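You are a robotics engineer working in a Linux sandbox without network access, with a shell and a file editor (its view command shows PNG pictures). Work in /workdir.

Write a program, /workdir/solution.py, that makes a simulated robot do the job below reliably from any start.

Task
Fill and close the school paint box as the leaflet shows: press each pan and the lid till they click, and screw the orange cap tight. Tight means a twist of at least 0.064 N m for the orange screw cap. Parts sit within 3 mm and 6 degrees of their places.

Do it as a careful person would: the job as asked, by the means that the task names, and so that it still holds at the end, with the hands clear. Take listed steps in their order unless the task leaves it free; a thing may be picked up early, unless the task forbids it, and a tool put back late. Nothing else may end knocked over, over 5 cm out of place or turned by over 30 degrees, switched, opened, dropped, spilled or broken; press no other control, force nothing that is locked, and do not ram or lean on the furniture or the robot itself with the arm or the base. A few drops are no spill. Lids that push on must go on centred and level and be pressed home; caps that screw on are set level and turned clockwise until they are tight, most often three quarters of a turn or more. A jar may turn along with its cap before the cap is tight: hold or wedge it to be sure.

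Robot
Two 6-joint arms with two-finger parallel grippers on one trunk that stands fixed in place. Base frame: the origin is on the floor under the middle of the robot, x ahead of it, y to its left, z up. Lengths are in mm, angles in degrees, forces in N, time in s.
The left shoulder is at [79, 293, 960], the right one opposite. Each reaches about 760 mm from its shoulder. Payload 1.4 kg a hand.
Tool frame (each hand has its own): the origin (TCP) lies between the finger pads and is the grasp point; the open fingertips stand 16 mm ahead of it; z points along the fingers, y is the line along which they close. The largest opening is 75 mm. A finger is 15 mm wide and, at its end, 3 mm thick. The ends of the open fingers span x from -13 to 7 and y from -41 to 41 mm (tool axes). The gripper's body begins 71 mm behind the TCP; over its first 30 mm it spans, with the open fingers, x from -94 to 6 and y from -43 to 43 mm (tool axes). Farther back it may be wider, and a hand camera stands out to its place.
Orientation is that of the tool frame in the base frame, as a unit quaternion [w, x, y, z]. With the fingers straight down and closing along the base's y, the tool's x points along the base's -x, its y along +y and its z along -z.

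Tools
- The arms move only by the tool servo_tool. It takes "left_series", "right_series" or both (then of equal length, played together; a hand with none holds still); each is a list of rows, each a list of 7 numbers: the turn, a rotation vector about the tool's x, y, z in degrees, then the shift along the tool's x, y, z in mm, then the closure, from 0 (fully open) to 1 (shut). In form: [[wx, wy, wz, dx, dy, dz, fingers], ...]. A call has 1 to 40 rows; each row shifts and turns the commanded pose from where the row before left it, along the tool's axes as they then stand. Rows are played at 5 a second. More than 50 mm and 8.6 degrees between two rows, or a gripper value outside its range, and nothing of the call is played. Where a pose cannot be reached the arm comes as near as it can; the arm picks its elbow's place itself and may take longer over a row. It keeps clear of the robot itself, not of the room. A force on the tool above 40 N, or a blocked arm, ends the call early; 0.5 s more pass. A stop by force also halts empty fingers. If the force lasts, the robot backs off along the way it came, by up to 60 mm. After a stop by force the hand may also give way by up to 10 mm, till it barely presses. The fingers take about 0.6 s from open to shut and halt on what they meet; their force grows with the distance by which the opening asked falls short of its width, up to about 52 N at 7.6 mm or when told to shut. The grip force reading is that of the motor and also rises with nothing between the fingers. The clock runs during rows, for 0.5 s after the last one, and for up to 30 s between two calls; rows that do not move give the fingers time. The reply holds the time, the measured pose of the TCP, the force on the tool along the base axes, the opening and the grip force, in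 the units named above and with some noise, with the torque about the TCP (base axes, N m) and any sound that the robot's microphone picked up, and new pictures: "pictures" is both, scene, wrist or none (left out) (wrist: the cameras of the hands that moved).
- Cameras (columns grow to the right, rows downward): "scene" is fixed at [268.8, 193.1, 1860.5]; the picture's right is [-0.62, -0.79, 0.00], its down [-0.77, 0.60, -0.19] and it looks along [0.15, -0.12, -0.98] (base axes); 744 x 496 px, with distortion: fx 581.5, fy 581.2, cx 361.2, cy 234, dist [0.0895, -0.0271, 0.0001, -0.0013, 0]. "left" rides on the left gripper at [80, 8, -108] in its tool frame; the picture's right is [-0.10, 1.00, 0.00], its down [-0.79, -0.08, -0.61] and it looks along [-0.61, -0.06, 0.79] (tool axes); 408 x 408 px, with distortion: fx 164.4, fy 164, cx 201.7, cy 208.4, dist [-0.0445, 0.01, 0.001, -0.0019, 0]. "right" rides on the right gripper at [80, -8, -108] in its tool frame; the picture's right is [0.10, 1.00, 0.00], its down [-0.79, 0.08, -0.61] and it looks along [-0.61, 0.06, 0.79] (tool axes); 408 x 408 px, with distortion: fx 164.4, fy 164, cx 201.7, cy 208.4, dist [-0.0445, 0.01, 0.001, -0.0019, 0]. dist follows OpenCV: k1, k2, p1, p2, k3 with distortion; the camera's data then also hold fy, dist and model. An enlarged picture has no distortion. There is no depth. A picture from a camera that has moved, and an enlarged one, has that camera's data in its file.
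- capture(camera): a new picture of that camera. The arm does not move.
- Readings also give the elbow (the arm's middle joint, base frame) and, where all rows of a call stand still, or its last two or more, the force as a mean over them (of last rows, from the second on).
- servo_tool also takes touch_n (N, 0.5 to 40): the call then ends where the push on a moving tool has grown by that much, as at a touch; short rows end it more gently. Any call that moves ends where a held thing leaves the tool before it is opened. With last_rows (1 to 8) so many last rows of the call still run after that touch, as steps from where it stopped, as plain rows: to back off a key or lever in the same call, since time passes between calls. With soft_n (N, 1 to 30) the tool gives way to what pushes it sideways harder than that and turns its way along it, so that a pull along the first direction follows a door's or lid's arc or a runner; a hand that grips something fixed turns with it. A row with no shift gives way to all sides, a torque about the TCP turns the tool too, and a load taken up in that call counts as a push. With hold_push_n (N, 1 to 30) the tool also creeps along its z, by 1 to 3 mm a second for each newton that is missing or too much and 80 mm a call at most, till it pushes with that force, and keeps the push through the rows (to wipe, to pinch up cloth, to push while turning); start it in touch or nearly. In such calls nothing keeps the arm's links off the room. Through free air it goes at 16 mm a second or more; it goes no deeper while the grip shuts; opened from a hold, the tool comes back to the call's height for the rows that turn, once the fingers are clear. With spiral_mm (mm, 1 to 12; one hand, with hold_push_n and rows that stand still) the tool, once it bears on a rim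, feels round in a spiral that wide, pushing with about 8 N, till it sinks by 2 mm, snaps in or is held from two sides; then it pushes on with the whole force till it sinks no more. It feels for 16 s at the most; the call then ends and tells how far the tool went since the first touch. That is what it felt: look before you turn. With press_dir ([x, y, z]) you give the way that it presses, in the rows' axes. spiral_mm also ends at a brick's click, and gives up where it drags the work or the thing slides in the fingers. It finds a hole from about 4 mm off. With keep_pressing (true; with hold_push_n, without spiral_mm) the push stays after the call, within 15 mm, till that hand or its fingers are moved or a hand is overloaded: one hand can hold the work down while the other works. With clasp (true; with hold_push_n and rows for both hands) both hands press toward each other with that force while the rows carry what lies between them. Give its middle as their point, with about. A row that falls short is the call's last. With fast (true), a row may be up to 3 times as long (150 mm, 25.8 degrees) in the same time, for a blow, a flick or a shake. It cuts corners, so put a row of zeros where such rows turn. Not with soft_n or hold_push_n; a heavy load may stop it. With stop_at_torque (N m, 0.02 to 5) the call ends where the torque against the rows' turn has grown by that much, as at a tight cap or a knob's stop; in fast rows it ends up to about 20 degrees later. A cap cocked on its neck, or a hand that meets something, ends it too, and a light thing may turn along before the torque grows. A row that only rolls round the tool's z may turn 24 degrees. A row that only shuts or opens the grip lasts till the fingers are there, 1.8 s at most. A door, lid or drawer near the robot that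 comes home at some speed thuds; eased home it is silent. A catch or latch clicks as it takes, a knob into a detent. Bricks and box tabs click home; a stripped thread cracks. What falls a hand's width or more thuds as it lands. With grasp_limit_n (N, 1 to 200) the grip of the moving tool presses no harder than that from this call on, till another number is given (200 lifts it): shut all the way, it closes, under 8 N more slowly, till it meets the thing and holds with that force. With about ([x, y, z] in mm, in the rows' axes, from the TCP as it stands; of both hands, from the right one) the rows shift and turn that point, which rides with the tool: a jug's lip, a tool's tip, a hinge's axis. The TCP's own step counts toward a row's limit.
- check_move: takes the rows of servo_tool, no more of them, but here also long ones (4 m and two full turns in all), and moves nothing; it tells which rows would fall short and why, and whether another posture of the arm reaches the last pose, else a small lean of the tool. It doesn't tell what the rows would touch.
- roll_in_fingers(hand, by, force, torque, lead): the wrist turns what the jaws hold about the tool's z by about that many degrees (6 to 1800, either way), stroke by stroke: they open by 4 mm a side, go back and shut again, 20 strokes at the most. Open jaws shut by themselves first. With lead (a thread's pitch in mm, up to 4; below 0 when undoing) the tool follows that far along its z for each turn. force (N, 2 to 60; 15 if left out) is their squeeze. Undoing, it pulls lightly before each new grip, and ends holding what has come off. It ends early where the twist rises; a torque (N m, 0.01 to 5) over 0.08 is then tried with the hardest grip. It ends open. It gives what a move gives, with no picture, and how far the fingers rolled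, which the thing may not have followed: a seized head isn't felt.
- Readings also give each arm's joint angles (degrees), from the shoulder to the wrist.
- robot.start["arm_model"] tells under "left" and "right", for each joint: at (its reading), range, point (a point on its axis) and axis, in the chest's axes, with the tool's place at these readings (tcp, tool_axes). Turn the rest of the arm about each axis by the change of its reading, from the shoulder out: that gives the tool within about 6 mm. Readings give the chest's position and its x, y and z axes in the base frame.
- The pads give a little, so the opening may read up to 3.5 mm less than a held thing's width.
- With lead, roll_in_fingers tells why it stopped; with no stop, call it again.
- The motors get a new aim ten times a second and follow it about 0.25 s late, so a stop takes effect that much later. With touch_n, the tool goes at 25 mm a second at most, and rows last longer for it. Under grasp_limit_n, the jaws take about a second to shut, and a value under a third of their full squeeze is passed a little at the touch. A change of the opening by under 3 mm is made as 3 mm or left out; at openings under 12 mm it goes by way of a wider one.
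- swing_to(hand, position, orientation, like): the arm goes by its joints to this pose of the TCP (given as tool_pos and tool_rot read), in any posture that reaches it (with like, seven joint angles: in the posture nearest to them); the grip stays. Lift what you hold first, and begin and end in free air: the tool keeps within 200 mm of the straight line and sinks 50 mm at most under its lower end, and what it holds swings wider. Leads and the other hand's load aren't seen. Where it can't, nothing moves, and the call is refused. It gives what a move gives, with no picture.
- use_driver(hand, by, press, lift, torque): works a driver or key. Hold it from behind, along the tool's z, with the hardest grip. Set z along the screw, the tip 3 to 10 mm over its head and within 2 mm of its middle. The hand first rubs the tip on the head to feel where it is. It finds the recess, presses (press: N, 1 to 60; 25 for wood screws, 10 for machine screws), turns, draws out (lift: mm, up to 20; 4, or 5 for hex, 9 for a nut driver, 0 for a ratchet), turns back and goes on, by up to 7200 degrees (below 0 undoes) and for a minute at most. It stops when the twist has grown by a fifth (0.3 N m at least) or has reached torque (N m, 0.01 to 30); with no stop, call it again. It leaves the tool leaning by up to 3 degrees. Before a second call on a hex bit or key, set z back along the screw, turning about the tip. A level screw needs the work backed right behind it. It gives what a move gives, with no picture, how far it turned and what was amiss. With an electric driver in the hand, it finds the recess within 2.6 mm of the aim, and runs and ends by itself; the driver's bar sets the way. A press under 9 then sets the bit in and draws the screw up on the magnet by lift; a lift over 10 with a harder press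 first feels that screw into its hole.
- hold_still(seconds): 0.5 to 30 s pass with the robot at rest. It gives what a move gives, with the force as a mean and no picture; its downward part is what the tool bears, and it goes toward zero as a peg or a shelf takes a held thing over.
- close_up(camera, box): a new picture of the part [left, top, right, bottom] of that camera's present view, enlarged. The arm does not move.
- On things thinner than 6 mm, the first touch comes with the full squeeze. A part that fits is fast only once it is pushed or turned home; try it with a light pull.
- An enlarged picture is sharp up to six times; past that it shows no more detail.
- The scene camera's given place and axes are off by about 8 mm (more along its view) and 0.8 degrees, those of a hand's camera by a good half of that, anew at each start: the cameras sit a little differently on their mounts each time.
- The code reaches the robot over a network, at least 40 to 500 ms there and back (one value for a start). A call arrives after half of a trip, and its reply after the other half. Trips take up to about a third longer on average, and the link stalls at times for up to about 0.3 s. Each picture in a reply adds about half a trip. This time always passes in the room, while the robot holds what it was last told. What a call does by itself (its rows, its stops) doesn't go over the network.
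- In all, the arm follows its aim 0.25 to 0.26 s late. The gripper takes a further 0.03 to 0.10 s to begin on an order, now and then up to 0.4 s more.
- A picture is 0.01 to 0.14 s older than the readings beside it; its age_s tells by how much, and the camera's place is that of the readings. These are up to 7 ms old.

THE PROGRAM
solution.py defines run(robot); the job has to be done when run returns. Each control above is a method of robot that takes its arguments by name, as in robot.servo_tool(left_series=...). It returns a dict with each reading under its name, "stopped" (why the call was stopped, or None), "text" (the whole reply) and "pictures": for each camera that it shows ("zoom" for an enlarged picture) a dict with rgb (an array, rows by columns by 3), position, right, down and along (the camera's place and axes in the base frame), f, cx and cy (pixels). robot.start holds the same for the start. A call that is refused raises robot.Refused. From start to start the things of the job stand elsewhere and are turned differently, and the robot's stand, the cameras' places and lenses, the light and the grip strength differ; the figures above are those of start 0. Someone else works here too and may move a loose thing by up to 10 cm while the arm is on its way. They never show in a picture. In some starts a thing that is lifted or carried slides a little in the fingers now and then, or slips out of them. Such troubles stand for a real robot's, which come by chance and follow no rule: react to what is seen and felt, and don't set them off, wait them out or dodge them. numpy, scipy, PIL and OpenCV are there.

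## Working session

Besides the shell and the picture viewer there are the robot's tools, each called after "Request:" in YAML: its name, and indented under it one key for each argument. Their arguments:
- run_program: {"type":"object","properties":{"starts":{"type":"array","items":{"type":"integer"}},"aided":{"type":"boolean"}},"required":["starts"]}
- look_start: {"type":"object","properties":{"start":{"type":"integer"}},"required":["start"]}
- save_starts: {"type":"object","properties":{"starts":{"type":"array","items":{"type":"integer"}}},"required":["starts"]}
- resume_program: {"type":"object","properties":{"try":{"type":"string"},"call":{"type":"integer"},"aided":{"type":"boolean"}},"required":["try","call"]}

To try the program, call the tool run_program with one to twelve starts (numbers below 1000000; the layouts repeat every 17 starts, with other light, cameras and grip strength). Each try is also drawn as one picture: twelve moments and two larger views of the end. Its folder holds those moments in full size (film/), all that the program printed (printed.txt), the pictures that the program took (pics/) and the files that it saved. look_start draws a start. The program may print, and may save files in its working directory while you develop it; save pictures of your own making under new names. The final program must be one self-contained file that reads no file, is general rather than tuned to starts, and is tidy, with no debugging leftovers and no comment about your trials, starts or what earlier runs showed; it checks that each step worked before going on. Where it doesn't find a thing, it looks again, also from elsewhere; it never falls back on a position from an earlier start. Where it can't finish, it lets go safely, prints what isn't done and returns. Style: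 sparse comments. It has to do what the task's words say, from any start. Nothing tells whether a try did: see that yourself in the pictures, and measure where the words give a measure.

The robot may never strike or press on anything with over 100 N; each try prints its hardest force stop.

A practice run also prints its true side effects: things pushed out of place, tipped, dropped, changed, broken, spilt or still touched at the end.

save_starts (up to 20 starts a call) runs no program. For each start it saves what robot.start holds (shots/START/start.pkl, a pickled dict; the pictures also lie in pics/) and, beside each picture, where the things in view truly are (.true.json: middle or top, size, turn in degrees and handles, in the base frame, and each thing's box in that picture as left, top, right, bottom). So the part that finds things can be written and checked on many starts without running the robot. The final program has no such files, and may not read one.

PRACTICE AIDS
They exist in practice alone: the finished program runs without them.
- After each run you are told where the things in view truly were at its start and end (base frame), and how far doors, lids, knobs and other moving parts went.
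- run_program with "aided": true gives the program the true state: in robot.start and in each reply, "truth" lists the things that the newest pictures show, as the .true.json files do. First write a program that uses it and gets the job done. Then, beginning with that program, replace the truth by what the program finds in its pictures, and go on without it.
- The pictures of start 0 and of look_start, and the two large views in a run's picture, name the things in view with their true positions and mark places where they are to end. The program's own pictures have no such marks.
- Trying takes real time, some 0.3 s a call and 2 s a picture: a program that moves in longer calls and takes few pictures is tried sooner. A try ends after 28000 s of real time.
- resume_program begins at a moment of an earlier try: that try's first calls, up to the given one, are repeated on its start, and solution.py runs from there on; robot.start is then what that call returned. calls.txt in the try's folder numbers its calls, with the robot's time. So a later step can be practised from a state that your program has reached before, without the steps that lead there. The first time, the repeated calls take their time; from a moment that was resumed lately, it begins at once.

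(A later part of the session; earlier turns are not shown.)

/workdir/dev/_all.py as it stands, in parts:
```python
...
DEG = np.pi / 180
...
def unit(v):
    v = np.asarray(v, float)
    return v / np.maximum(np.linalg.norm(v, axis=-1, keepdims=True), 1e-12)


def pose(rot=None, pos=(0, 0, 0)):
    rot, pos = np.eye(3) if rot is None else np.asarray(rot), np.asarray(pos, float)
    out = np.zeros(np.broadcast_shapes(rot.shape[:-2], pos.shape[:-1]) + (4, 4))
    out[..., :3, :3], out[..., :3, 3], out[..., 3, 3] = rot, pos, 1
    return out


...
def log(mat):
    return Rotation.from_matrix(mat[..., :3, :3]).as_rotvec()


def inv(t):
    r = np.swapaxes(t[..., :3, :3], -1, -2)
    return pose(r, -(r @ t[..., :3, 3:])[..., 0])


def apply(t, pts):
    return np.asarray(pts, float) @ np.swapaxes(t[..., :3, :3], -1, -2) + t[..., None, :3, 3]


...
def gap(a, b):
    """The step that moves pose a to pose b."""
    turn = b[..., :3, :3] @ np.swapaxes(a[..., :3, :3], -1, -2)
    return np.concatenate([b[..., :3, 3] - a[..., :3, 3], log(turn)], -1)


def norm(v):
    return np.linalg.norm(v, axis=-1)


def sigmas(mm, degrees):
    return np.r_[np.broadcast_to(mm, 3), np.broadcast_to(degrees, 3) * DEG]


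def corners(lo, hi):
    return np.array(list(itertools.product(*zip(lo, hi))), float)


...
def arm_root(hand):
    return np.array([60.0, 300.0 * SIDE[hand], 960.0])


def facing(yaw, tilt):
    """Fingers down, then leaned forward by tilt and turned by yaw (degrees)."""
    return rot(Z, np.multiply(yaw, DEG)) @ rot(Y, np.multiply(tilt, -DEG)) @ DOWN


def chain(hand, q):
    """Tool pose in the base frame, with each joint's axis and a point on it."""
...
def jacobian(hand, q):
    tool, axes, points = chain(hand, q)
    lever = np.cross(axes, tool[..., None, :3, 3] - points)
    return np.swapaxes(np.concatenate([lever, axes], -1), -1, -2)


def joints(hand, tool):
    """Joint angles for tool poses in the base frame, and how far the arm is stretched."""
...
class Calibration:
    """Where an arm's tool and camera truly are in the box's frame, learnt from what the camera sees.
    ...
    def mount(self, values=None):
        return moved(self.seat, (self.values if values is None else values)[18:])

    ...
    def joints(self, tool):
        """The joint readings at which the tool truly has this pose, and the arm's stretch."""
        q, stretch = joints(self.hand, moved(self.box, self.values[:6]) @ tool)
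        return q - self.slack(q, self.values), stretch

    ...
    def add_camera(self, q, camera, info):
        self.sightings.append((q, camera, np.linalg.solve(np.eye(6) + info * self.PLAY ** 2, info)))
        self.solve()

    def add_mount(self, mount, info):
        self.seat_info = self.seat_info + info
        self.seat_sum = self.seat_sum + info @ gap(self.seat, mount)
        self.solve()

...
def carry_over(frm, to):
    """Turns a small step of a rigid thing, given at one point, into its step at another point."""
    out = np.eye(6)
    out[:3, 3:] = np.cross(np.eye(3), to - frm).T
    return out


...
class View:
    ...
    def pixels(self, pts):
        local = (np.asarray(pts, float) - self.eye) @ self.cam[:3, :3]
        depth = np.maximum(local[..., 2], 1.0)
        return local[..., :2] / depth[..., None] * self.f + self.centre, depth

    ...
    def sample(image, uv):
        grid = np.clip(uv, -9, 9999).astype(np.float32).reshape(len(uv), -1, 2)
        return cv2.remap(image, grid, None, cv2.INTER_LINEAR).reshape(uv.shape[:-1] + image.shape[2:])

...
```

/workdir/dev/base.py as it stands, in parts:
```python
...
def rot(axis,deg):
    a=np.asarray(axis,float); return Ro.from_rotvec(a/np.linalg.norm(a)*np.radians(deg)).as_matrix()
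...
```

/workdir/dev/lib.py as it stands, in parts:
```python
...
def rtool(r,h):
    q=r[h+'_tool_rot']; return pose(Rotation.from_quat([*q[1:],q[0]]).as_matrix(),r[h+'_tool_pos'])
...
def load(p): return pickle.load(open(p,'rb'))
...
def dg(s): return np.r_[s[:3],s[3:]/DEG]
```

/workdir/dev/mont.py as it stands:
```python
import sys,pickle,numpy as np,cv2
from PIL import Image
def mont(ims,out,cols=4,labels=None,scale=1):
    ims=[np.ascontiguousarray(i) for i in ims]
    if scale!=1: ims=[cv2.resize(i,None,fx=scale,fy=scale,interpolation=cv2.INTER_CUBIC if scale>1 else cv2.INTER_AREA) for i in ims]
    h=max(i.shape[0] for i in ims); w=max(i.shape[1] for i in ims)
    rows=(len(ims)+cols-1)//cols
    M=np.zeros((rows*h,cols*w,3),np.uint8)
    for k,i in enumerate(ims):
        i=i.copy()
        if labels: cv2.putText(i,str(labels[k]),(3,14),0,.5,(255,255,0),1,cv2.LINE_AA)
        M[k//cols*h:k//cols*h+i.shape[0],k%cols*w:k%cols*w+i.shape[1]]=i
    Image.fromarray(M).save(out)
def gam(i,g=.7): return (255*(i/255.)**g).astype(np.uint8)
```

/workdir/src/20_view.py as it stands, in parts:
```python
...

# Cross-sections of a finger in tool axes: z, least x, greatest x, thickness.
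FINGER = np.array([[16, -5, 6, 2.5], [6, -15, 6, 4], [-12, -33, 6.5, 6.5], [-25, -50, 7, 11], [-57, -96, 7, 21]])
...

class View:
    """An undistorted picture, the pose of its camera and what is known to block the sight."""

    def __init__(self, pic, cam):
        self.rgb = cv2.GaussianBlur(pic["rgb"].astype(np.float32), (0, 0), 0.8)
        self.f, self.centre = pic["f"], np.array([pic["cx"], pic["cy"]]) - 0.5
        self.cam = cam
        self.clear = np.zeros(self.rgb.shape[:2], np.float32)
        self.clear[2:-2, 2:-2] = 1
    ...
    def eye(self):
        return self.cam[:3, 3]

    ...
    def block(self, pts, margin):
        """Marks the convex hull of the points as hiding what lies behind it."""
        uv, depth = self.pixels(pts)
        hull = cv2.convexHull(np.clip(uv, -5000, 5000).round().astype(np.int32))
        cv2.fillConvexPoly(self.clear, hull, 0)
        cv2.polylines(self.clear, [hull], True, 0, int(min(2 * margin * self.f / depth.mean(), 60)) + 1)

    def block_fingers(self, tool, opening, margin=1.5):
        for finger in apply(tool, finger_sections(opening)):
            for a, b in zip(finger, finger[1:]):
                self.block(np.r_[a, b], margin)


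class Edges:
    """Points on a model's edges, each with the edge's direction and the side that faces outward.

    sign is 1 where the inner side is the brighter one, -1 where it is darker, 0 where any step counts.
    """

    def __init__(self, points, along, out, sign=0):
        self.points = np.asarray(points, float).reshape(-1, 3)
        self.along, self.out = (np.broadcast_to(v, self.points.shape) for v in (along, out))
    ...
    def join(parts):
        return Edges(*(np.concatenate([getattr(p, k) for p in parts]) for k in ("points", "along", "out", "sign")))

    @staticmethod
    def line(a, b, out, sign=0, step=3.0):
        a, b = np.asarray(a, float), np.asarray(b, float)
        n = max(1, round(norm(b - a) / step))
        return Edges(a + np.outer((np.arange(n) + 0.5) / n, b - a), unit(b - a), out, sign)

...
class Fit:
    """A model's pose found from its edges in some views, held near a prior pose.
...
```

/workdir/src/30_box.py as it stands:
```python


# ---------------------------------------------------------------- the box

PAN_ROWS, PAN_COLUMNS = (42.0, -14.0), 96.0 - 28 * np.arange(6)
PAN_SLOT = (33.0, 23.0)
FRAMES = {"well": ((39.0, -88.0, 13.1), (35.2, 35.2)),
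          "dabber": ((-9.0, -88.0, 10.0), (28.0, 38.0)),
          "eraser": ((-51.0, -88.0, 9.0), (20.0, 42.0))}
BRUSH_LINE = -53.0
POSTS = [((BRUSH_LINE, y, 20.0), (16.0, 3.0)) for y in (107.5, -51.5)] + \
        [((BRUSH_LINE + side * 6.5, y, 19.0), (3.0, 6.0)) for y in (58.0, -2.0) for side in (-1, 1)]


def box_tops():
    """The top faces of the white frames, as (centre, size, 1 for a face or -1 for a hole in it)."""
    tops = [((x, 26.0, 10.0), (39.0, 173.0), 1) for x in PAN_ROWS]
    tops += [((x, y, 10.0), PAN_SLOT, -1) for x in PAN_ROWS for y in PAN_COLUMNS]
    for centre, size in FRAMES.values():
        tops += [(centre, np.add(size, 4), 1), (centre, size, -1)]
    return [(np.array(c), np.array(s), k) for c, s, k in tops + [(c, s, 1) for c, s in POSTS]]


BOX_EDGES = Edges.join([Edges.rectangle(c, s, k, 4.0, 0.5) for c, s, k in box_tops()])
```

```bash
cd /workdir; cat > dev/k1.py <<'E'
from lib import *
L=[l for l in load('runs/006_start15/log.pkl') if l['tag'].startswith('press')]
A=[];B=[]
for l in L:
    r=l['r']; t=rtool(r,'left'); q=joints('left',t)[0]; qc=joints('left',pose(l['cmd'][1],l['cmd'][0]))[0]
    tau=jacobian('left',q).T@np.r_[r['left_wrist_force'],np.array(r['left_moment'])*1000]/1000
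    print(l['tag'],r['left_wrist_force'],tau,(q-qc)/DEG)
E
python dev/k1.py
```

```text
press0 780 [1.4, 0.7, 11.7] [ 0.39 -4.3  -2.53  0.23  0.07  0.03] [ 0.12 -2.54 -1.49  3.67 -0.03  0.12]
press0 772 [0.1, -0.6, 14.5] [-0.21 -5.11 -2.65  0.62 -0.22 -0.03] [ 0.17 -3.46 -1.82  4.92 -0.03  0.06]
press0 768 [1.0, 0.2, 16.7] [ 0.19 -5.97 -3.27  0.57 -0.08 -0.01] [ 0.12 -3.86 -2.04  5.54 -0.03  0.01]
press0 765 [-0.1, 0.1, 17.4] [ 0.03 -6.02 -2.99  0.88 -0.12  0.  ] [ 0.08 -4.23 -2.14  6.01 -0.03  0.08]
press0 762 [-0.3, 0.0, 19.2] [ 0.   -6.67 -3.29  0.96 -0.14 -0.03] [ 0.13 -4.61 -2.21  6.44 -0.14  0.12]
press0 759 [0.3, 1.3, 20.6] [ 0.53 -7.21 -3.64  0.96  0.    0.02] [ 0.13 -4.97 -2.3   6.88 -0.14  0.12]
press0 756 [-1.2, 0.3, 21.7] [-0.02 -7.41 -3.41  1.29 -0.2   0.02] [ 0.13 -5.34 -2.4   7.35 -0.14  0.12]
press0 753 [-1.0, 1.2, 23.4] [ 0.35 -7.99 -3.69  1.39 -0.11  0.03] [ 0.18 -5.75 -2.45  7.81 -0.14  0.06]
press0 750 [-1.3, 0.9, 24.7] [ 0.19 -8.44 -3.86  1.48 -0.16  0.04] [ 0.26 -6.03 -2.66  8.38 -0.28  0.15]
press0 747 [-2.1, 1.5, 25.1] [ 0.36 -8.39 -3.57  1.76 -0.05  0.03] [ 0.25 -6.41 -2.73  8.84 -0.28  0.13]
press0 744 [-3.1, 1.7, 26.9] [ 0.33 -8.99 -3.64  1.96 -0.05  0.05] [ 0.21 -6.77 -2.81  9.28 -0.28  0.21]
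press0 741 [-3.5, 2.7, 28.4] [ 0.65 -9.36 -3.63  2.23  0.02  0.09] [ 0.28 -7.15 -2.82  9.64 -0.39  0.17]
press0 738 [-3.8, 1.8, 29.2] [ 0.31 -9.67 -3.77  2.26 -0.13  0.03] [ 0.27 -7.43 -3.04 10.26 -0.42  0.27]
press0 750 [0.4, 0.6, 24.3] [ 0.25 -8.5  -4.32  1.13 -0.17  0.03] [ 0.27 -5.88 -2.82  8.48 -0.42  0.27]
press0 762 [1.4, 0.2, 18.8] [ 0.17 -6.71 -3.73  0.62 -0.11  0.04] [ 0.28 -4.65 -2.11  6.29 -0.48  0.27]
press0 775 [0.7, -0.3, 13.8] [-0.04 -4.94 -2.71  0.46 -0.18 -0.02] [ 0.29 -3.13 -1.58  4.24 -0.48  0.29]
press30 780 [-8.3, 2.4, 20.8] [ 0.07 -5.79 -1.74  0.55  0.25  0.09] [ 0.04 -3.81 -1.27  4.85  0.19 -0.01]
press30 772 [-12.0, 2.4, 27.4] [-0.31 -7.57 -2.02  0.84  0.16  0.09] [-0.1  -5.17 -1.58  6.49  0.5  -0.07]
press30 768 [-14.2, 3.2, 29.9] [-0.24 -8.05 -1.67  1.19  0.27  0.15] [-0.15 -5.73 -1.6   7.2   0.57  0.01]
press30 765 [-14.4, 2.7, 31.3] [-0.45 -8.51 -1.95  1.1   0.19  0.13] [-0.18 -5.95 -1.62  7.62  0.65 -0.01]
press30 762 [-15.1, 2.8, 33.2] [-0.44 -9.08 -2.17  1.07  0.24  0.11] [-0.15 -6.51 -1.58  7.99  0.65  0.14]
press30 759 [0.1, 0.5, 3.0] [ 0.18 -0.95 -0.67 -0.12  0.15  0.06] [-0.24 -8.11 -2.3  10.63  0.89  0.33]
```

```bash
cd /workdir; python - <<'E'
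s=open('src/20_view.py').read()
a=s.index('# Cross-sections'); b=s.index('class View')
s=s[:a]+s[b:]
a=s.index('    def block_fingers'); b=s.index('class Edges')
s=s[:a]+'''    def block_fingers(self, tool, opening, margin=1.0):
        for finger in apply(tool, finger_sections(opening)):
            for a, b in zip(finger, finger[1:]):
                self.block(np.r_[a, b], margin)


'''+s[b:]
s=s.replace('''    def line(a, b, out, sign=0, step=3.0):
        a, b = np.asarray(a, float), np.asarray(b, float)
        n = max(1, round(norm(b - a) / step))
''','''    def line(a, b, out, sign=0, step=3.0):
        a, b = np.asarray(a, float), np.asarray(b, float)
        n = max(1, round(float(norm(b - a)) / step))
''')
open('src/20_view.py','w').write(s)
E
cat > src/25_hand.py <<'E'


# ---------------------------------------------------------------- the gripper's shape

OPEN, TIP = 75.0, 16.0
# Cross-sections of a finger in tool axes: z, least x, greatest x, thickness.
FINGER = np.array([[16, -4.3, 5, 3.3], [9, -11.1, 5.5, 4.3], [2, -17.1, 6, 5.1], [-8, -23.8, 6.7, 6.3],
                   [-22, -32.2, 7.5, 9], [-35, -60, 8, 14], [-57, -96, 8, 21]])


def finger_sections(opening):
    """Corner points of both fingers: side, section, corner, xyz."""
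    return np.array([[corners((x0, side * opening / 2, z), (x1, side * (opening / 2 + thick), z))[::2]
                      for z, x0, x1, thick in FINGER] for side in (-1, 1)])


def finger_outline(opening):
    """The open fingers' outline as their own camera sees it."""
    lines = []
    for side, finger in zip((-1, 1), finger_sections(opening)):
        back, front = finger[:5, 0], finger[:4, 3]
        lines += [Edges.line(a, b, Z - X, -1, 2.5) for a, b in zip(back, back[1:])]
        lines += [Edges.line(a, b, side * Y, -1, 1.5) for a, b in zip(front, front[1:])]
        lines += [Edges.line(finger[0, 2], finger[0, 0], Z, -1, 1.8), Edges.line(finger[0, 2], finger[0, 3], Z, -1, 1)]
    return Edges.join(lines)


def hand_points(opening):
    """Points all over the side of the hand that comes near things: fingers, body, camera and wrist."""
    sections = finger_sections(opening)
    levels = np.r_[16:2:-3.5, 2:-22:-6, -22:-58:-11.6]
    shares = np.interp(-levels, -FINGER[:, 0], np.arange(len(FINGER)))
    low, part = np.minimum(shares.astype(int), len(FINGER) - 2), shares[:, None, None]
    rings = sections[:, low] * (1 - part + low[:, None, None]) + sections[:, low + 1] * (part - low[:, None, None])
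    flanks = (rings[:, :, :2] + rings[:, :, 2:]) / 2
    body = list(itertools.product((-96, -70, -44, -18, 8), (-46, -28, -9, 9, 28, 46), (-66,)))
    body += list(itertools.product((-96, -44, 8), (-46, 46), (-105, -165)))
    camera = list(itertools.product((30, 55, 78, 101), (-20, -7, 7, 20), (-99,)))
    camera += list(itertools.product((101,), (-20, 0, 20), (-124,)))
    return np.r_[rings.reshape(-1, 3), flanks.reshape(-1, 3), body, camera]
E
cat > src/50_arm.py <<'E'


# ---------------------------------------------------------------- one arm

STIFFNESS = np.array([80e3, 80e3, 80e3, 10e3, 10e3, 10e3])  # N mm per radian
JOINT_LOW, JOINT_HIGH = np.array([[-100, -25, 25, -76, -75, -113], [100, 100, 160, 76, 75, 113]]) * DEG
STRETCH = 505.0


def camera_pose(pic):
    axes = Rotation.from_matrix(np.transpose([pic["right"], pic["down"], pic["along"]]))
    return pose(axes.as_matrix(), pic["position"])


def between(a, b, shares):
    step, shares = gap(a, b), np.asarray(shares)[:, None]
    return pose(Rotation.from_rotvec(shares * step[3:]).as_matrix() @ a[:3, :3], a[:3, 3] + shares * step[:3])


class Arm:
    """Moves and looks with one arm. Poses given to it are true ones, in the box's frame."""

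    def __init__(self, robot, hand, box):
        self.robot, self.hand = robot, hand
        self.note(robot.start)
        self.aim, self.asked = self.read, self.opening
        self.goal, self.trim = self.q, np.zeros(6)
        self.cal = Calibration(hand, box, inv(self.read) @ camera_pose(robot.start["pictures"][hand]))

    def note(self, reply):
        w, x, y, z = reply[self.hand + "_tool_rot"]
        self.read = pose(Rotation.from_quat([x, y, z, w]).as_matrix(), reply[self.hand + "_tool_pos"])
        self.q = joints(self.hand, self.read)[0]
        self.opening = reply[self.hand + "_gripper_width"]
        self.reply = reply

    @property
    def tool(self):
        return self.cal.tool(self.q)

    def room(self, tool):
        """Joint readings for tool poses, and the margin to the arm's limits (mm or degrees; below 0: out of reach)."""
        q, stretch = self.cal.joints(tool)
        return q, np.minimum(np.minimum(q - JOINT_LOW, JOINT_HIGH - q).min(-1) / DEG, STRETCH - stretch)

    def play(self, qs, opening=None, **options):
        """Runs through these joint commands, one a row. Returns why the run was stopped, or None."""
        self.asked = self.asked if opening is None else opening
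        closure, aims, last = float(np.clip(1 - self.asked / OPEN, 0, 1)), [], self.aim
        for aim in chain(self.hand, np.asarray(qs))[0]:
            step = gap(last, aim)
            n = int(max(norm(step[:3]) / 48, norm(step[3:]) / (8.4 * DEG))) + 1
            aims += list(between(last, aim, np.arange(1, n + 1) / n))
            last = aim
        self.heard = ""
        for first in range(0, len(aims), 40):
            part = np.array(aims[first:first + 40])
            steps = inv(np.r_[[self.aim], part[:-1]]) @ part
            rows = np.c_[log(steps) / DEG, steps[:, :3, 3], np.full(len(part), closure)].round(5)
            self.note(self.robot.servo_tool(**{self.hand + "_series": rows.tolist()}, **options))
            self.aim = part[-1]
            self.heard += self.reply["text"]
            if self.reply["stopped"]:
                self.aim, self.goal, self.trim = self.read, self.q, np.zeros(6)
                return self.reply["stopped"]
        return None

    def follow(self, qs, opening=None, rest=1, **options):
        self.goal = qs[-1]
        return self.play(np.r_[qs, [qs[-1]] * rest].reshape(-1, 6) + self.trim if rest else qs + self.trim,
                         opening, **options)

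    def line(self, start, end, pace):
        step = gap(start, end)
        n = int(max(norm(step[:3]) / pace, norm(step[3:]) / (7 * DEG))) + 1
        return self.cal.joints(between(start, end, np.arange(1, n + 1) / n))[0]

    def slide(self, *tools, pace=20, **options):
        """Goes straight from pose to pose, by pace mm a row."""
        stops = (self.cal.tool(self.goal),) + tools
        return self.follow(np.concatenate([self.line(a, b, pace) for a, b in zip(stops, stops[1:])]), **options)

    def settle(self, within=0.7, tries=3):
        """Makes up for what the soft joints fall short of their goal."""
        for _ in range(tries):
            miss = gap(self.tool, self.cal.tool(self.goal))
            if norm(miss[:3]) < within and norm(miss[3:]) < 0.8 * DEG:
                break
            self.trim = self.trim + 0.8 * (self.goal - self.q)
            self.follow([self.goal])

    def load(self, force, at, moment=(0, 0, 0)):
        """How far beyond its goal each joint must be sent for the tool to push with this force at a point."""
        wrench = np.r_[force, moment + np.cross(at - self.cal.tool(self.goal)[:3, 3], force)]
        return jacobian(self.hand, self.goal).T @ wrench / STIFFNESS

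    def grip(self, opening, rows=1, **options):
        return self.play([joints(self.hand, self.aim)[0]] * rows, opening, **options)

    def look(self, points=None, margin=0.0):
        """An enlarged picture that holds the points, or the whole view."""
        lens, box = self.robot.start["pictures"][self.hand], np.array([0, 0, 408, 408])
        if points is not None:
            local = apply(inv(self.cal.camera(self.q)), np.reshape(points, (-1, 3)))
            depth = np.maximum(local[:, 2:], 20)
            flat = np.clip(local[:, :2] / depth, -1.5, 1.5)
            uv = flat * (1 + lens["dist"][0] * (flat ** 2).sum(1, keepdims=True)) * lens["f"] + (lens["cx"], lens["cy"])
            pad = margin * lens["f"] / depth * (1 + (flat ** 2).sum(1, keepdims=True))
            low, high = np.clip((uv - pad).min(0), 0, 408), np.clip((uv + pad).max(0), 0, 408)
            half = np.clip((high - low).max() / 2, 34, 204)
            middle = np.clip((low + high) / 2, half, 408 - half)
            box = np.r_[middle - half, middle + half]
        pic = self.robot.close_up(camera=self.hand, box=[int(b) for b in box])["pictures"]["zoom"]
        q = joints(self.hand, camera_pose(pic) @ inv(self.cal.seat))[0]
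        view = View(pic, self.cal.camera(q))
        view.q, view.arm, view.tool, view.opening = q, self, self.cal.tool(q), self.opening
        view.block_fingers(view.tool, self.opening)
        return view
E
cat > dev/build.py <<'E'
import glob,sys
s=''.join(open(f).read() for f in sorted(glob.glob('/workdir/src/[0-9]*.py')))
for f in sys.argv[1:]: s+='\n\n'+open(f).read()
open('/workdir/solution.py','w').write(s); compile(s,'solution.py','exec'); print(len(s.split('\n')),'lines')
E
cat > dev/c10.py <<'E'
from lib import *
D=load('/tmp/calib.pkl')
E=finger_outline(75); print(len(E),len(hand_points(30)))
for k,(vals,seat,O,rec,pic) in D.items():
    cal=Calibration(k[1],pose(None,O),seat); cal.values=vals
    v=View(pic,seat); A=carry_over(seat[:3,3],np.zeros(3)); S=A@np.diag(sigmas(5,.4)**2)@A.T
    f=Fit(lambda v,T:E,[v],np.eye(4),S,(8,6,4,3,2,1,.7,.5,.5))
    print(k,round(f.share,2),dg(gap(cal.mount(),inv(f.pose)@seat)))
E
python dev/c10.py; python - <<'E'
import pickle
s=pickle.load(open('/workdir/shots/0/start.pkl','rb'))
print(s['arm_model']['left']); print({k:v for k,v in s['pictures']['left'].items() if k!='rgb'})
E
```

```text
90 205
(16, 'left') 0.85 [-0.18  0.11  0.02 -0.22 -0.04  0.24]
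(16, 'right') 0.89 [-0.71  0.5   0.26  0.26  0.21  0.04]
(13, 'left') 0.86 [-0.09  0.45 -1.05  0.   -0.13  0.09]
(13, 'right') 0.86 [-0.16  0.01 -0.25 -0.05 -0.13  0.23]
(9, 'left') 0.8 [-0.1   0.2  -0.24 -0.23  0.03  0.21]
(9, 'right') 0.85 [-0.5   0.63  0.04  0.39  0.25 -0.07]
{'at': [19.02, 17.63, 0.0, 87.35, 75.07, 90.26, 19.11], 'range': [[-148.0, 173.0], [-88.0, 118.0], [0.0, 0.0], [2.0, 175.0], [-88.0, 88.0], [2.0, 178.0], [-118.0, 118.0]], 'point': [[60.0, 300.0, -40.9], [78.9, 293.5, 0.0], [78.9, 293.5, 0.0], [154.5, 267.4, 251.6], [392.9, 185.2, 246.3], [430.2, 172.4, 172.2], [392.9, 185.4, 137.0]], 'axis': [[0.0, 0.0, -1.0], [0.3259, 0.9454, 0.0], [0.0, 0.0, 0.0], [0.3259, 0.9454, 0.0], [0.3259, 0.9454, 0.0], [0.9454, -0.3259, -0.0008], [-0.0007, -0.0045, 1.0]], 'slides': [False, False, False, False, False, False, False], 'tcp': [349.0, 185.9, 5.9], 'tool_axes': [[-1.0, -0.0016, -0.0007], [-0.0016, 1.0, 0.0045], [0.0007, 0.0045, -1.0]]}
{'position': array([ 269. ,  193. , 1073.4]), 'right': array([0.0958, 0.9954, 0.0039]), 'down': array([ 0.7866, -0.0781,  0.6126]), 'along': array([ 0.6101, -0.0556, -0.7904]), 'f': 164.4, 'cx': 201.7, 'cy': 208.4, 'fy': 164.0, 'dist': array([-0.0445,  0.01  ,  0.001 , -0.0019,  0.    ]), 'model': 'radial', 'age_s': 0.103}
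```

```bash
cd /workdir; cat > src/35_terrain.py <<'E'


# ---------------------------------------------------------------- what stands on the table

TABLE = -12.0
BOARD = np.array([[-155.0, -415.0], [125.0, 415.0]])


class Terrain:
    """The height of the table and of all that is on it, on a millimetre grid."""

    LOW, SIZE = np.array([-400, -750]), np.array([800, 1500])

    def __init__(self, height=None):
        self.height = np.full(self.SIZE, TABLE, np.float32) if height is None else height

    def copy(self):
        return Terrain(self.height.copy())

    def add(self, points):
        cells = (np.asarray(points)[:, :2] - self.LOW).round().astype(np.int32)
        low, high = np.clip(cells.min(0), 0, self.SIZE), np.clip(cells.max(0) + 1, 0, self.SIZE)
        patch = self.height[low[0]:high[0], low[1]:high[1]]
        if patch.size:
            cover = cv2.fillConvexPoly(np.zeros(patch.shape, np.uint8), cv2.convexHull((cells - low)[:, ::-1].copy()), 1)
            np.maximum(patch, np.max(np.asarray(points)[:, 2]), out=patch, where=cover > 0)

    def widened(self, margin, steps=0, drop=0.0):
        """Everything grown sideways by margin, then by further steps of 2 mm that each lie lower by drop."""
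        height = cv2.dilate(self.height, np.ones((2 * margin + 1,) * 2, np.uint8))
        for _ in range(steps):
            height = np.maximum(height, cv2.dilate(height, np.ones((5, 5), np.uint8)) - drop)
        return Terrain(height)

    def at(self, points):
        cells = np.clip((points[..., :2] - self.LOW + 0.5).astype(np.int32), 0, self.SIZE - 1)
        return self.height[cells[..., 0], cells[..., 1]]

    def clearance(self, points):
        return (points[..., 2] - self.at(points)).min(-1)
E
cat >> src/30_box.py <<'E'
BOX_HALF = np.array([75.0, 120.0])


def grid(low, high, height, cell):
    xs, ys = np.meshgrid(np.arange(low[0], high[0], cell), np.arange(low[1], high[1], cell), indexing="ij")
    return np.stack([xs, ys, np.full(xs.shape, height)], -1)


def top_view(view, points):
    """The picture's colours at a grid of points, and where these are in sight."""
    uv, depth = view.pixels(points)
    return view.sample(view.rgb, uv), (view.sample(view.clear, uv) > 0.99) & (depth > 20)


def box_guesses(view, reach, cell):
    """Likely poses of the box within reach of where it is thought to be, by its blue and white pattern."""
    half = BOX_HALF + 15
    rgb, seen = top_view(view, grid(-half - reach, half + reach, 9, cell))
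    if not seen.any():
        return []
    blue = np.clip((rgb[..., 2] - rgb[..., 0]) / (rgb[..., 2] + rgb[..., 0] + 8), 0, 0.5)
    blue = cv2.GaussianBlur(((blue - blue[seen].mean()) * seen).astype(np.float32), (0, 0), 1)
    guesses = []
    for yaw, scale in itertools.product(np.arange(-9, 10, 3) * DEG, (0.93, 1, 1.07)):
        spots = (grid(-half, half, 0, cell) @ rot(Z, yaw))[..., :2] / scale
        pattern = (abs(spots) < BOX_HALF).all(-1).astype(np.float32)
        for centre, size, kind in box_tops():
            pattern[(abs(spots - centre[:2]) < size / 2 + kind).all(-1)] = kind < 0
        pattern = cv2.GaussianBlur(pattern, (0, 0), 2 / cell) - 0.6 * cv2.GaussianBlur(pattern, (0, 0), 12 / cell)
        match = cv2.matchTemplate(blue, (pattern - pattern.mean()) / pattern.std(), cv2.TM_CCORR)
        spot = np.r_[np.multiply(np.unravel_index(match.argmax(), match.shape), cell) - reach, 0]
        guesses.append((match.max(), pose(rot(Z, yaw), view.eye + (spot - view.eye) / scale)))
    return [guess for _, guess in sorted(guesses, key=lambda g: -g[0])[:5]]
E
cat >> src/50_arm.py <<'E'

    def travel(self, tool, terrain, carried=None, opening=None, above=35.0, **options):
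        """Goes by the joints to a pose in free air, raising the shoulder to stay above everything on the way."""
        end = self.cal.joints(tool)[0]
        rough = self.cal.tool(self.goal + np.linspace(0, 1, 30)[:, None] * (end - self.goal))
        steps = gap(rough[:-1], rough[1:])
        n = int(np.maximum(norm(steps[:, :3]) / 40, norm(steps[:, 3:]) / (8 * DEG)).sum()) + 2
        qs = self.goal + np.linspace(0, 1, n + 1)[:, None] * (end - self.goal)
        points = hand_points(max(self.asked, opening or 0))
        points = points if carried is None else np.r_[points, carried]
        swept = apply(self.cal.tool(qs), points)
        clear = terrain.clearance(swept)
        way = np.r_[0, np.cumsum(norm(np.diff(swept, axis=0)).max(1))]
        wanted = np.minimum(above, np.minimum(clear[0] + 0.5 * way, clear[-1] + 0.5 * (way[-1] - way)))
        lift = np.maximum(wanted - clear, 0)
        lift[1:-1] = np.maximum(lift, 0.6 * ndimage.maximum_filter1d(lift, 3))[1:-1]
        qs[:, 1] -= lift / np.maximum(norm(chain(self.hand, qs)[0][:, :2, 3] - arm_root(self.hand)[:2]) - 60, 120)
        self.trim = np.zeros(6)
        return self.follow(qs[1:], opening, **options)

    def vantages(self, target, distance, terrain, slant=20.0, above=25.0):
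        """Tool poses that have the target in the picture, slant degrees off the fingers' direction."""
        yaw, tilt = np.meshgrid(np.arange(-135, 136, 15), np.arange(-30, 46, 7.5))
        turns = facing(yaw.ravel(), tilt.ravel())
        spot = self.cal.seat[:3, 3] + distance * (rot(Y, -slant * DEG) @ Z)
        tools = pose(turns, target - turns @ spot)
        q, margin = self.room(tools)
        good = (margin > 0) & (terrain.clearance(apply(tools, hand_points(self.asked))) > above)
        sight = unit(target - (tools @ self.cal.seat)[:, :3, 3])
        return tools[good], sight[good], abs(q - self.goal).max(-1)[good] / DEG

    def find_fingers(self):
        """Learns the camera's seat from the open fingers in its picture."""
        mount = self.cal.mount()
        view = self.look(apply(self.tool, finger_sections(OPEN)[:, :3].reshape(-1, 3)), 6)
        view.cam, view.clear[2:-2, 2:-2] = mount, 1
        shift = carry_over(view.eye, np.zeros(3))
        outline = finger_outline(OPEN)
        fit = Fit(lambda *_: outline, [view], np.eye(4), shift @ np.diag(sigmas(5, 0.4) ** 2) @ shift.T,
                  (8, 6, 4, 3, 2, 1, 0.7, 0.5))
        if fit.share > 0.65:
            self.cal.add_mount(inv(fit.pose) @ mount, shift.T @ fit.info @ shift / 2)
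        return fit.share > 0.65

    def find_box(self, view, model, learn=True):
        """Corrects the view's camera pose by the box in it. Returns whether the box was found."""
        shift = carry_over(view.eye, np.zeros(3))
        doubt = shift @ self.cal.doubt(view.q) @ shift.T
        size = np.sqrt(np.trace(doubt[:3, :3]))
        starts = box_guesses(view, 60, 2.0) if size > 6 else [np.eye(4)]
        reaches = (10, 8, 6, 4, 2, 1, 1) if size > 2.5 else (3, 2, 1, 1)
        fits = [Fit(model, [view], start, 4 * doubt, reaches, np.eye(4)) for start in starts]
        fit = view.fit = max(fits, key=lambda f: f.support, default=None)
        if fit is None or fit.share < 0.75 or fit.support < 40:
            return False
        shift = carry_over(view.eye, fit.pose[:3, 3])
        view.cam = inv(fit.pose) @ view.cam
        if learn:
            self.cal.add_camera(view.q, view.cam, shift.T @ fit.info @ shift)
        view.tool = view.cam @ inv(self.cal.mount())
        return True
E
cat > dev/xbase.py <<'E'
import pickle,time
np.set_printoptions(precision=2,suppress=True,linewidth=200)
LOG=[]
def dg(s): return np.r_[s[:3],s[3:]/DEG]
def keep(v,tag,**kw):
    LOG.append(dict(tag=tag,rgb=v.pic['rgb'],f=v.f,centre=v.centre,cam=v.cam,tool=v.tool,opening=v.opening,hand=v.arm.hand,**kw)); return v
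_init=View.__init__
def _i(self,pic,cam): _init(self,pic,cam); self.pic=pic
View.__init__=_i
def save(): pickle.dump(LOG,open('log.pkl','wb'))
def extra(r): return [l for l in r['text'].split('\n') if not l.startswith(('time','left_','right_','chest','left joints','right joints'))]
box_model=lambda v,T: BOX_EDGES
def boot(robot,views=((0,0),(50,-10),(-50,-10),(0,30))):
    T={t['name']:t for t in robot.start['truth']}
    O=np.array(T['paint brush']['centre'])+[75,-280,-12]
    arms={h:Arm(robot,h,pose(None,O)) for h in HANDS}
    ter=Terrain(); ter.add(corners((-250,-600,0),(160,600,35))); ter.add(corners((155,-200,0),(260,200,150))); ter=ter.widened(10)
    def park(a): a.travel(inv(a.cal.box)@pose(facing(SIDE[a.hand]*40,10),(230,SIDE[a.hand]*500,900)),ter)
    for a in arms.values(): park(a); print(a.hand,'fingers',a.find_fingers(),dg(a.cal.values[18:]))
    for a in arms.values():
        for yaw,tilt in views:
            tools,sight,far=a.vantages(np.zeros(3),230,ter,15)
            k=np.argmin(norm(log(tools[:,:3,:3]@facing(yaw-SIDE[a.hand]*25,tilt).T)))
            a.travel(tools[k],ter)
            v=a.look(corners((-60,-110,10),(60,110,10)),5); ok=a.find_box(v,box_model); print(a.hand,ok,round(v.fit.share,2),dg(gap(np.eye(4),v.fit.pose)))
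        park(a)
    return T,O,arms,ter,park
E
cat > dev/x1.py <<'E'
def run(robot):
    T,O,arms,ter,park=boot(robot)
    jobs=[('left',n,np.array(T[n]['centre'])-O,30) for n in('square water well','yellow dabber','green eraser') if n in T]+[('left','brush',np.array(T['paint brush']['centre'])-O,85),('left','lid',np.array([50,270,20.]),150),('left','leaflet',np.array([170,0,60.]),200)]
    jobs+=[('right',n,np.array(T[n]['centre'])-O,28) for n in T if n.split()[0] in('white','grey','black','red','yellow') and 'pan' in n]
    last=None
    for h,n,p,rad in jobs:
        a=arms[h]
        if last and last is not a: park(last)
        last=a; used=[]
        for k in range(4):
            tools,sight,far=a.vantages(p,190 if rad<50 else 230 if rad<100 else 300,ter,20,15)
            if not len(tools): print('none',n); break
            c=sight[:,2]*1.0+far/400
            for u in used: c=c+2*np.exp(-(norm(sight-u)/.5)**2)
            i=np.argmin(c); used.append(sight[i]); a.travel(tools[i],ter)
            keep(a.look(p,rad),n,truth=T.get(n),O=O)
        keep(a.look(),'wide',O=O)
    save()
E
python dev/build.py dev/xbase.py dev/x1.py
```

```text
752 lines
```

Request:
run_program:
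  starts: [11,4,2]
  aided: true

```text
start 11: the program ran to its end; ended at 199 s after 114 calls; force stops 0; side effects: none; picture: runs/008_start11/film.png
truly, at the start (base frame, mm): paint brush middle [500.0, 370.0, 764.0], turned -90.0 degrees; yellow dabber middle [411.0, 444.0, 758.0], turned -16.0 degrees; green eraser middle [426.0, 326.0, 759.0], turned -139.0 degrees; square water well middle [471.0, 257.0, 764.0], turned -72.0 degrees; white paint pan middle [669.0, -365.0, 747.0], turned -91.0 degrees; yellow paint pan middle [508.0, -217.0, 759.0], turned -42.0 degrees; orange paint pan middle [508.0, -292.0, 759.0], turned 4.0 degrees; red paint pan middle [410.0, -154.0, 754.0], turned 90.0 degrees; pink paint pan middle [652.0, -228.0, 759.0], turned 76.0 degrees; purple paint pan middle [506.0, -122.0, 759.0], turned 2.0 degrees; blue paint pan middle [557.0, -102.0, 759.0], turned 92.0 degrees; teal paint pan middle [398.0, -307.0, 751.0], turned 135.0 degrees; green paint pan middle [394.0, -103.0, 747.0], turned -97.0 degrees; brown paint pan middle [602.0, -140.0, 759.0], turned -177.0 degrees; grey paint pan middle [586.0, -240.0, 759.0], turned 62.0 degrees; black paint pan middle [427.0, -232.0, 759.0], turned 135.0 degrees
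truly, at the end (base frame, mm): paint brush middle [500.0, 370.0, 764.0], turned -90.0 degrees; yellow dabber middle [411.0, 444.0, 758.0], turned -16.0 degrees; green eraser middle [426.0, 326.0, 759.0], turned -139.0 degrees; square water well middle [471.0, 257.0, 764.0], turned -72.0 degrees; white paint pan middle [669.0, -365.0, 747.0], turned -91.0 degrees; yellow paint pan middle [566.0, -197.0, 759.0], turned -35.0 degrees; orange paint pan middle [508.0, -292.0, 759.0], turned 4.0 degrees; red paint pan middle [410.0, -154.0, 754.0], turned 90.0 degrees; pink paint pan middle [652.0, -228.0, 759.0], turned 76.0 degrees; purple paint pan middle [506.0, -122.0, 759.0], turned 2.0 degrees; blue paint pan middle [557.0, -102.0, 759.0], turned 92.0 degrees; teal paint pan middle [398.0, -307.0, 751.0], turned 135.0 degrees; green paint pan middle [394.0, -103.0, 747.0], turned -97.0 degrees; brown paint pan middle [602.0, -140.0, 759.0], turned -177.0 degrees; grey paint pan middle [586.0, -240.0, 759.0], turned 62.0 degrees; black paint pan middle [427.0, -232.0, 759.0], turned 135.0 degrees
left fingers True [-3.3  -0.61  1.3  -0.   -0.09  0.03]
right fingers True [ 1.17 -0.9   1.76  0.17  0.08 -0.08]
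left True 0.98 [-2.79 11.77 -9.3   3.79  2.74 -3.07]
left True 0.98 [-1.61 -1.37  0.57  0.2   0.26 -0.12]
left True 0.97 [ 1.33 -0.22 -0.86 -0.01 -0.05 -0.02]
left True 0.98 [-0.97 -1.14 -0.41 -0.1   0.04 -0.07]
right True 0.98 [-3.96  5.11 -0.22  2.02  1.34  0.17]
right True 0.99 [ 2.21 -1.23 -0.46  0.08 -0.3  -0.08]
right True 0.89 [-0.7   0.17  0.39 -0.09 -0.06  0.  ]
right True 0.97 [ 0.7  -1.3  -0.03 -0.03  0.05 -0.12]
none white paint pan

start 4: the program ran to its end; ended at 220 s after 114 calls; force stops 1, the hardest at 40 N; side effects: none; picture: runs/008_start4/film.png
truly, at the start (base frame, mm): paint brush middle [401.0, 270.0, 764.0], turned -90.0 degrees; yellow dabber middle [397.0, 429.0, 753.0], turned 159.0 degrees; green eraser middle [463.0, 205.0, 759.0], turned 124.0 degrees; square water well middle [259.0, 213.0, 752.0], turned 169.0 degrees; white paint pan middle [331.0, -279.0, 759.0], turned -14.0 degrees; yellow paint pan middle [377.0, -282.0, 759.0], turned 40.0 degrees; orange paint pan middle [487.0, -336.0, 759.0], turned 138.0 degrees; red paint pan middle [511.0, -268.0, 759.0], turned 135.0 degrees; pink paint pan middle [288.0, -410.0, 747.0], turned 122.0 degrees; purple paint pan middle [366.0, -189.0, 759.0], turned -70.0 degrees; blue paint pan middle [489.0, -203.0, 759.0], turned 13.0 degrees; teal paint pan middle [468.0, -423.0, 759.0], turned 149.0 degrees; green paint pan middle [312.0, -363.0, 756.0], turned 101.0 degrees; brown paint pan middle [561.0, -424.0, 759.0], turned 75.0 degrees; grey paint pan middle [421.0, -202.0, 759.0], turned 12.0 degrees; black paint pan middle [303.0, -192.0, 747.0], turned 162.0 degrees
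truly, at the end (base frame, mm): paint brush middle [401.0, 270.0, 764.0], turned -90.0 degrees; yellow dabber middle [397.0, 429.0, 753.0], turned 159.0 degrees; green eraser middle [463.0, 205.0, 759.0], turned 124.0 degrees; square water well middle [259.0, 213.0, 752.0], turned 169.0 degrees; white paint pan middle [331.0, -279.0, 759.0], turned -14.0 degrees; yellow paint pan middle [377.0, -282.0, 759.0], turned 40.0 degrees; orange paint pan middle [487.0, -336.0, 759.0], turned 138.0 degrees; red paint pan middle [511.0, -268.0, 759.0], turned 135.0 degrees; pink paint pan middle [288.0, -410.0, 747.0], turned 122.0 degrees; purple paint pan middle [366.0, -189.0, 759.0], turned -70.0 degrees; blue paint pan middle [489.0, -203.0, 759.0], turned 13.0 degrees; teal paint pan middle [468.0, -423.0, 759.0], turned 149.0 degrees; green paint pan middle [312.0, -363.0, 756.0], turned 101.0 degrees; brown paint pan middle [561.0, -424.0, 759.0], turned 75.0 degrees; grey paint pan middle [421.0, -202.0, 759.0], turned 12.0 degrees; black paint pan middle [303.0, -192.0, 747.0], turned 162.0 degrees
left fingers True [ 0.61  4.22 -6.78  0.02 -0.2  -0.26]
right fingers True [ 5.5  -4.49 -6.94  0.18 -0.    0.09]
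left True 0.99 [ 2.67 -5.81  0.77  0.22 -2.51  1.69]
left True 0.99 [-0.34 -1.5   0.89  0.05 -0.15 -0.26]
left True 0.98 [-0.78 -0.01  0.19 -0.33  0.09  0.07]
left True 0.98 [-0.72 -0.85  0.62 -0.17  0.09 -0.08]
right True 0.95 [ -2.9  -18.64  -5.44  -3.93   4.25   1.19]
right False 0.68 [ 1.95  1.81  1.16  0.31 -0.31  0.24]
right True 0.89 [-1.82  1.56  0.95 -0.06 -0.03  0.21]
right True 0.93 [ 0.32 -0.84 -1.12  0.09  0.16 -0.28]
none black paint pan

start 2: the program ran to its end; ended at 157 s after 114 calls; force stops 0; side effects: none; picture: runs/008_start2/film.png
truly, at the start (base frame, mm): paint brush middle [501.0, 320.0, 764.0], turned -90.0 degrees; yellow dabber middle [499.0, 447.0, 761.0], turned 114.0 degrees; green eraser middle [424.0, 358.0, 759.0], turned 86.0 degrees; square water well middle [444.0, 259.0, 764.0], turned -54.0 degrees; white paint pan middle [565.0, -373.0, 759.0], turned -141.0 degrees; yellow paint pan middle [671.0, -213.0, 759.0], turned -154.0 degrees; orange paint pan middle [649.0, -387.0, 754.0], turned 2.0 degrees; red paint pan middle [648.0, -145.0, 759.0], turned -33.0 degrees; pink paint pan middle [670.0, -323.0, 759.0], turned -52.0 degrees; purple paint pan middle [438.0, -254.0, 759.0], turned -29.0 degrees; blue paint pan middle [441.0, -172.0, 759.0], turned -18.0 degrees; teal paint pan middle [579.0, -294.0, 759.0], turned 16.0 degrees; green paint pan middle [391.0, -308.0, 747.0], turned -121.0 degrees; brown paint pan middle [506.0, -224.0, 759.0], turned -131.0 degrees; grey paint pan middle [388.0, -211.0, 747.0], turned 32.0 degrees; black paint pan middle [449.0, -382.0, 756.0], turned -42.0 degrees
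truly, at the end (base frame, mm): paint brush middle [501.0, 320.0, 764.0], turned -90.0 degrees; yellow dabber middle [499.0, 447.0, 761.0], turned 114.0 degrees; green eraser middle [424.0, 358.0, 759.0], turned 86.0 degrees; square water well middle [444.0, 259.0, 764.0], turned -54.0 degrees; white paint pan middle [565.0, -373.0, 759.0], turned -141.0 degrees; yellow paint pan middle [671.0, -213.0, 759.0], turned -154.0 degrees; orange paint pan middle [649.0, -387.0, 754.0], turned 2.0 degrees; red paint pan middle [648.0, -145.0, 759.0], turned -33.0 degrees; pink paint pan middle [670.0, -323.0, 759.0], turned -52.0 degrees; purple paint pan middle [438.0, -254.0, 759.0], turned -29.0 degrees; blue paint pan middle [441.0, -172.0, 759.0], turned -18.0 degrees; teal paint pan middle [579.0, -294.0, 759.0], turned 16.0 degrees; green paint pan middle [391.0, -308.0, 747.0], turned -121.0 degrees; grey paint pan middle [388.0, -211.0, 747.0], turned 32.0 degrees; black paint pan middle [449.0, -382.0, 756.0], turned -42.0 degrees; orange screw cap middle [443.0, -10.0, 757.0], turned -70.0 degrees
left fingers True [ 8.2   2.36 -8.97  0.01  0.02 -0.05]
right fingers True [ 0.66  3.94 -3.76 -0.16 -0.12 -0.16]
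left True 0.98 [ -4.42  15.01 -14.22   2.92   4.86  -3.1 ]
left True 0.98 [-2.84  0.   -0.85  0.53  0.38 -0.05]
left True 0.98 [ 0.76  0.87 -0.8  -0.04  0.26  0.1 ]
left True 0.98 [-1.92 -1.16 -0.81 -0.01  0.07 -0.16]
right True 0.96 [ -2.02 -13.04 -14.9   -1.94   3.59   2.02]
right True 0.96 [-1.67  1.67  0.4   0.48  0.15  0.03]
right True 0.86 [-1.42  1.78  0.88  0.01 -0.32  0.12]
right True 0.91 [-0.23 -0.95 -0.1  -0.05 -0.08 -0.07]
none grey paint pan
```

View /workdir/runs/008_start4/film.png

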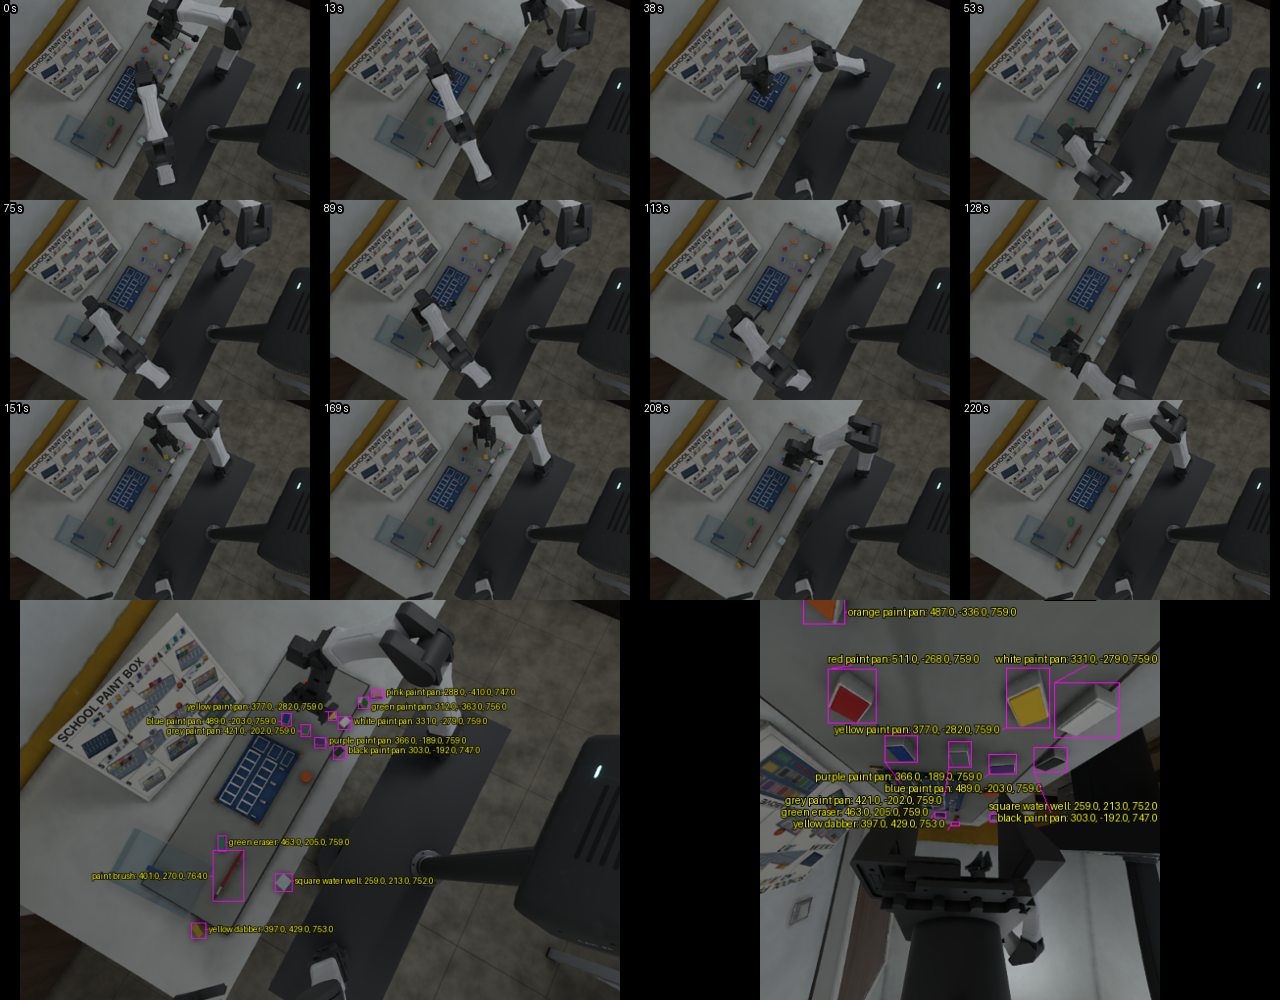

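```bash
cd /workdir; grep -n -i "stop" runs/008_start4/calls.txt | cut -c1-300 | head; head -5 runs/008_start4/calls.txt | cut -c1-200; ls runs/008_start4 runs/008_start4/film
```

```text
1 4.1 s servo_tool
2 4.5 s close_up
3 7.3 s servo_tool
4 7.7 s close_up
5 12.5 s servo_tool
runs/008_start4:
calls.txt
film
film.png
log.pkl
pics
printed.txt
solution.py

runs/008_start4/film:
00_0s.png
01_13s.png
02_38s.png
03_53s.png
04_75s.png
05_89s.png
06_113s.png
07_128s.png
08_151s.png
09_169s.png
10_208s.png
11_220s.png
```

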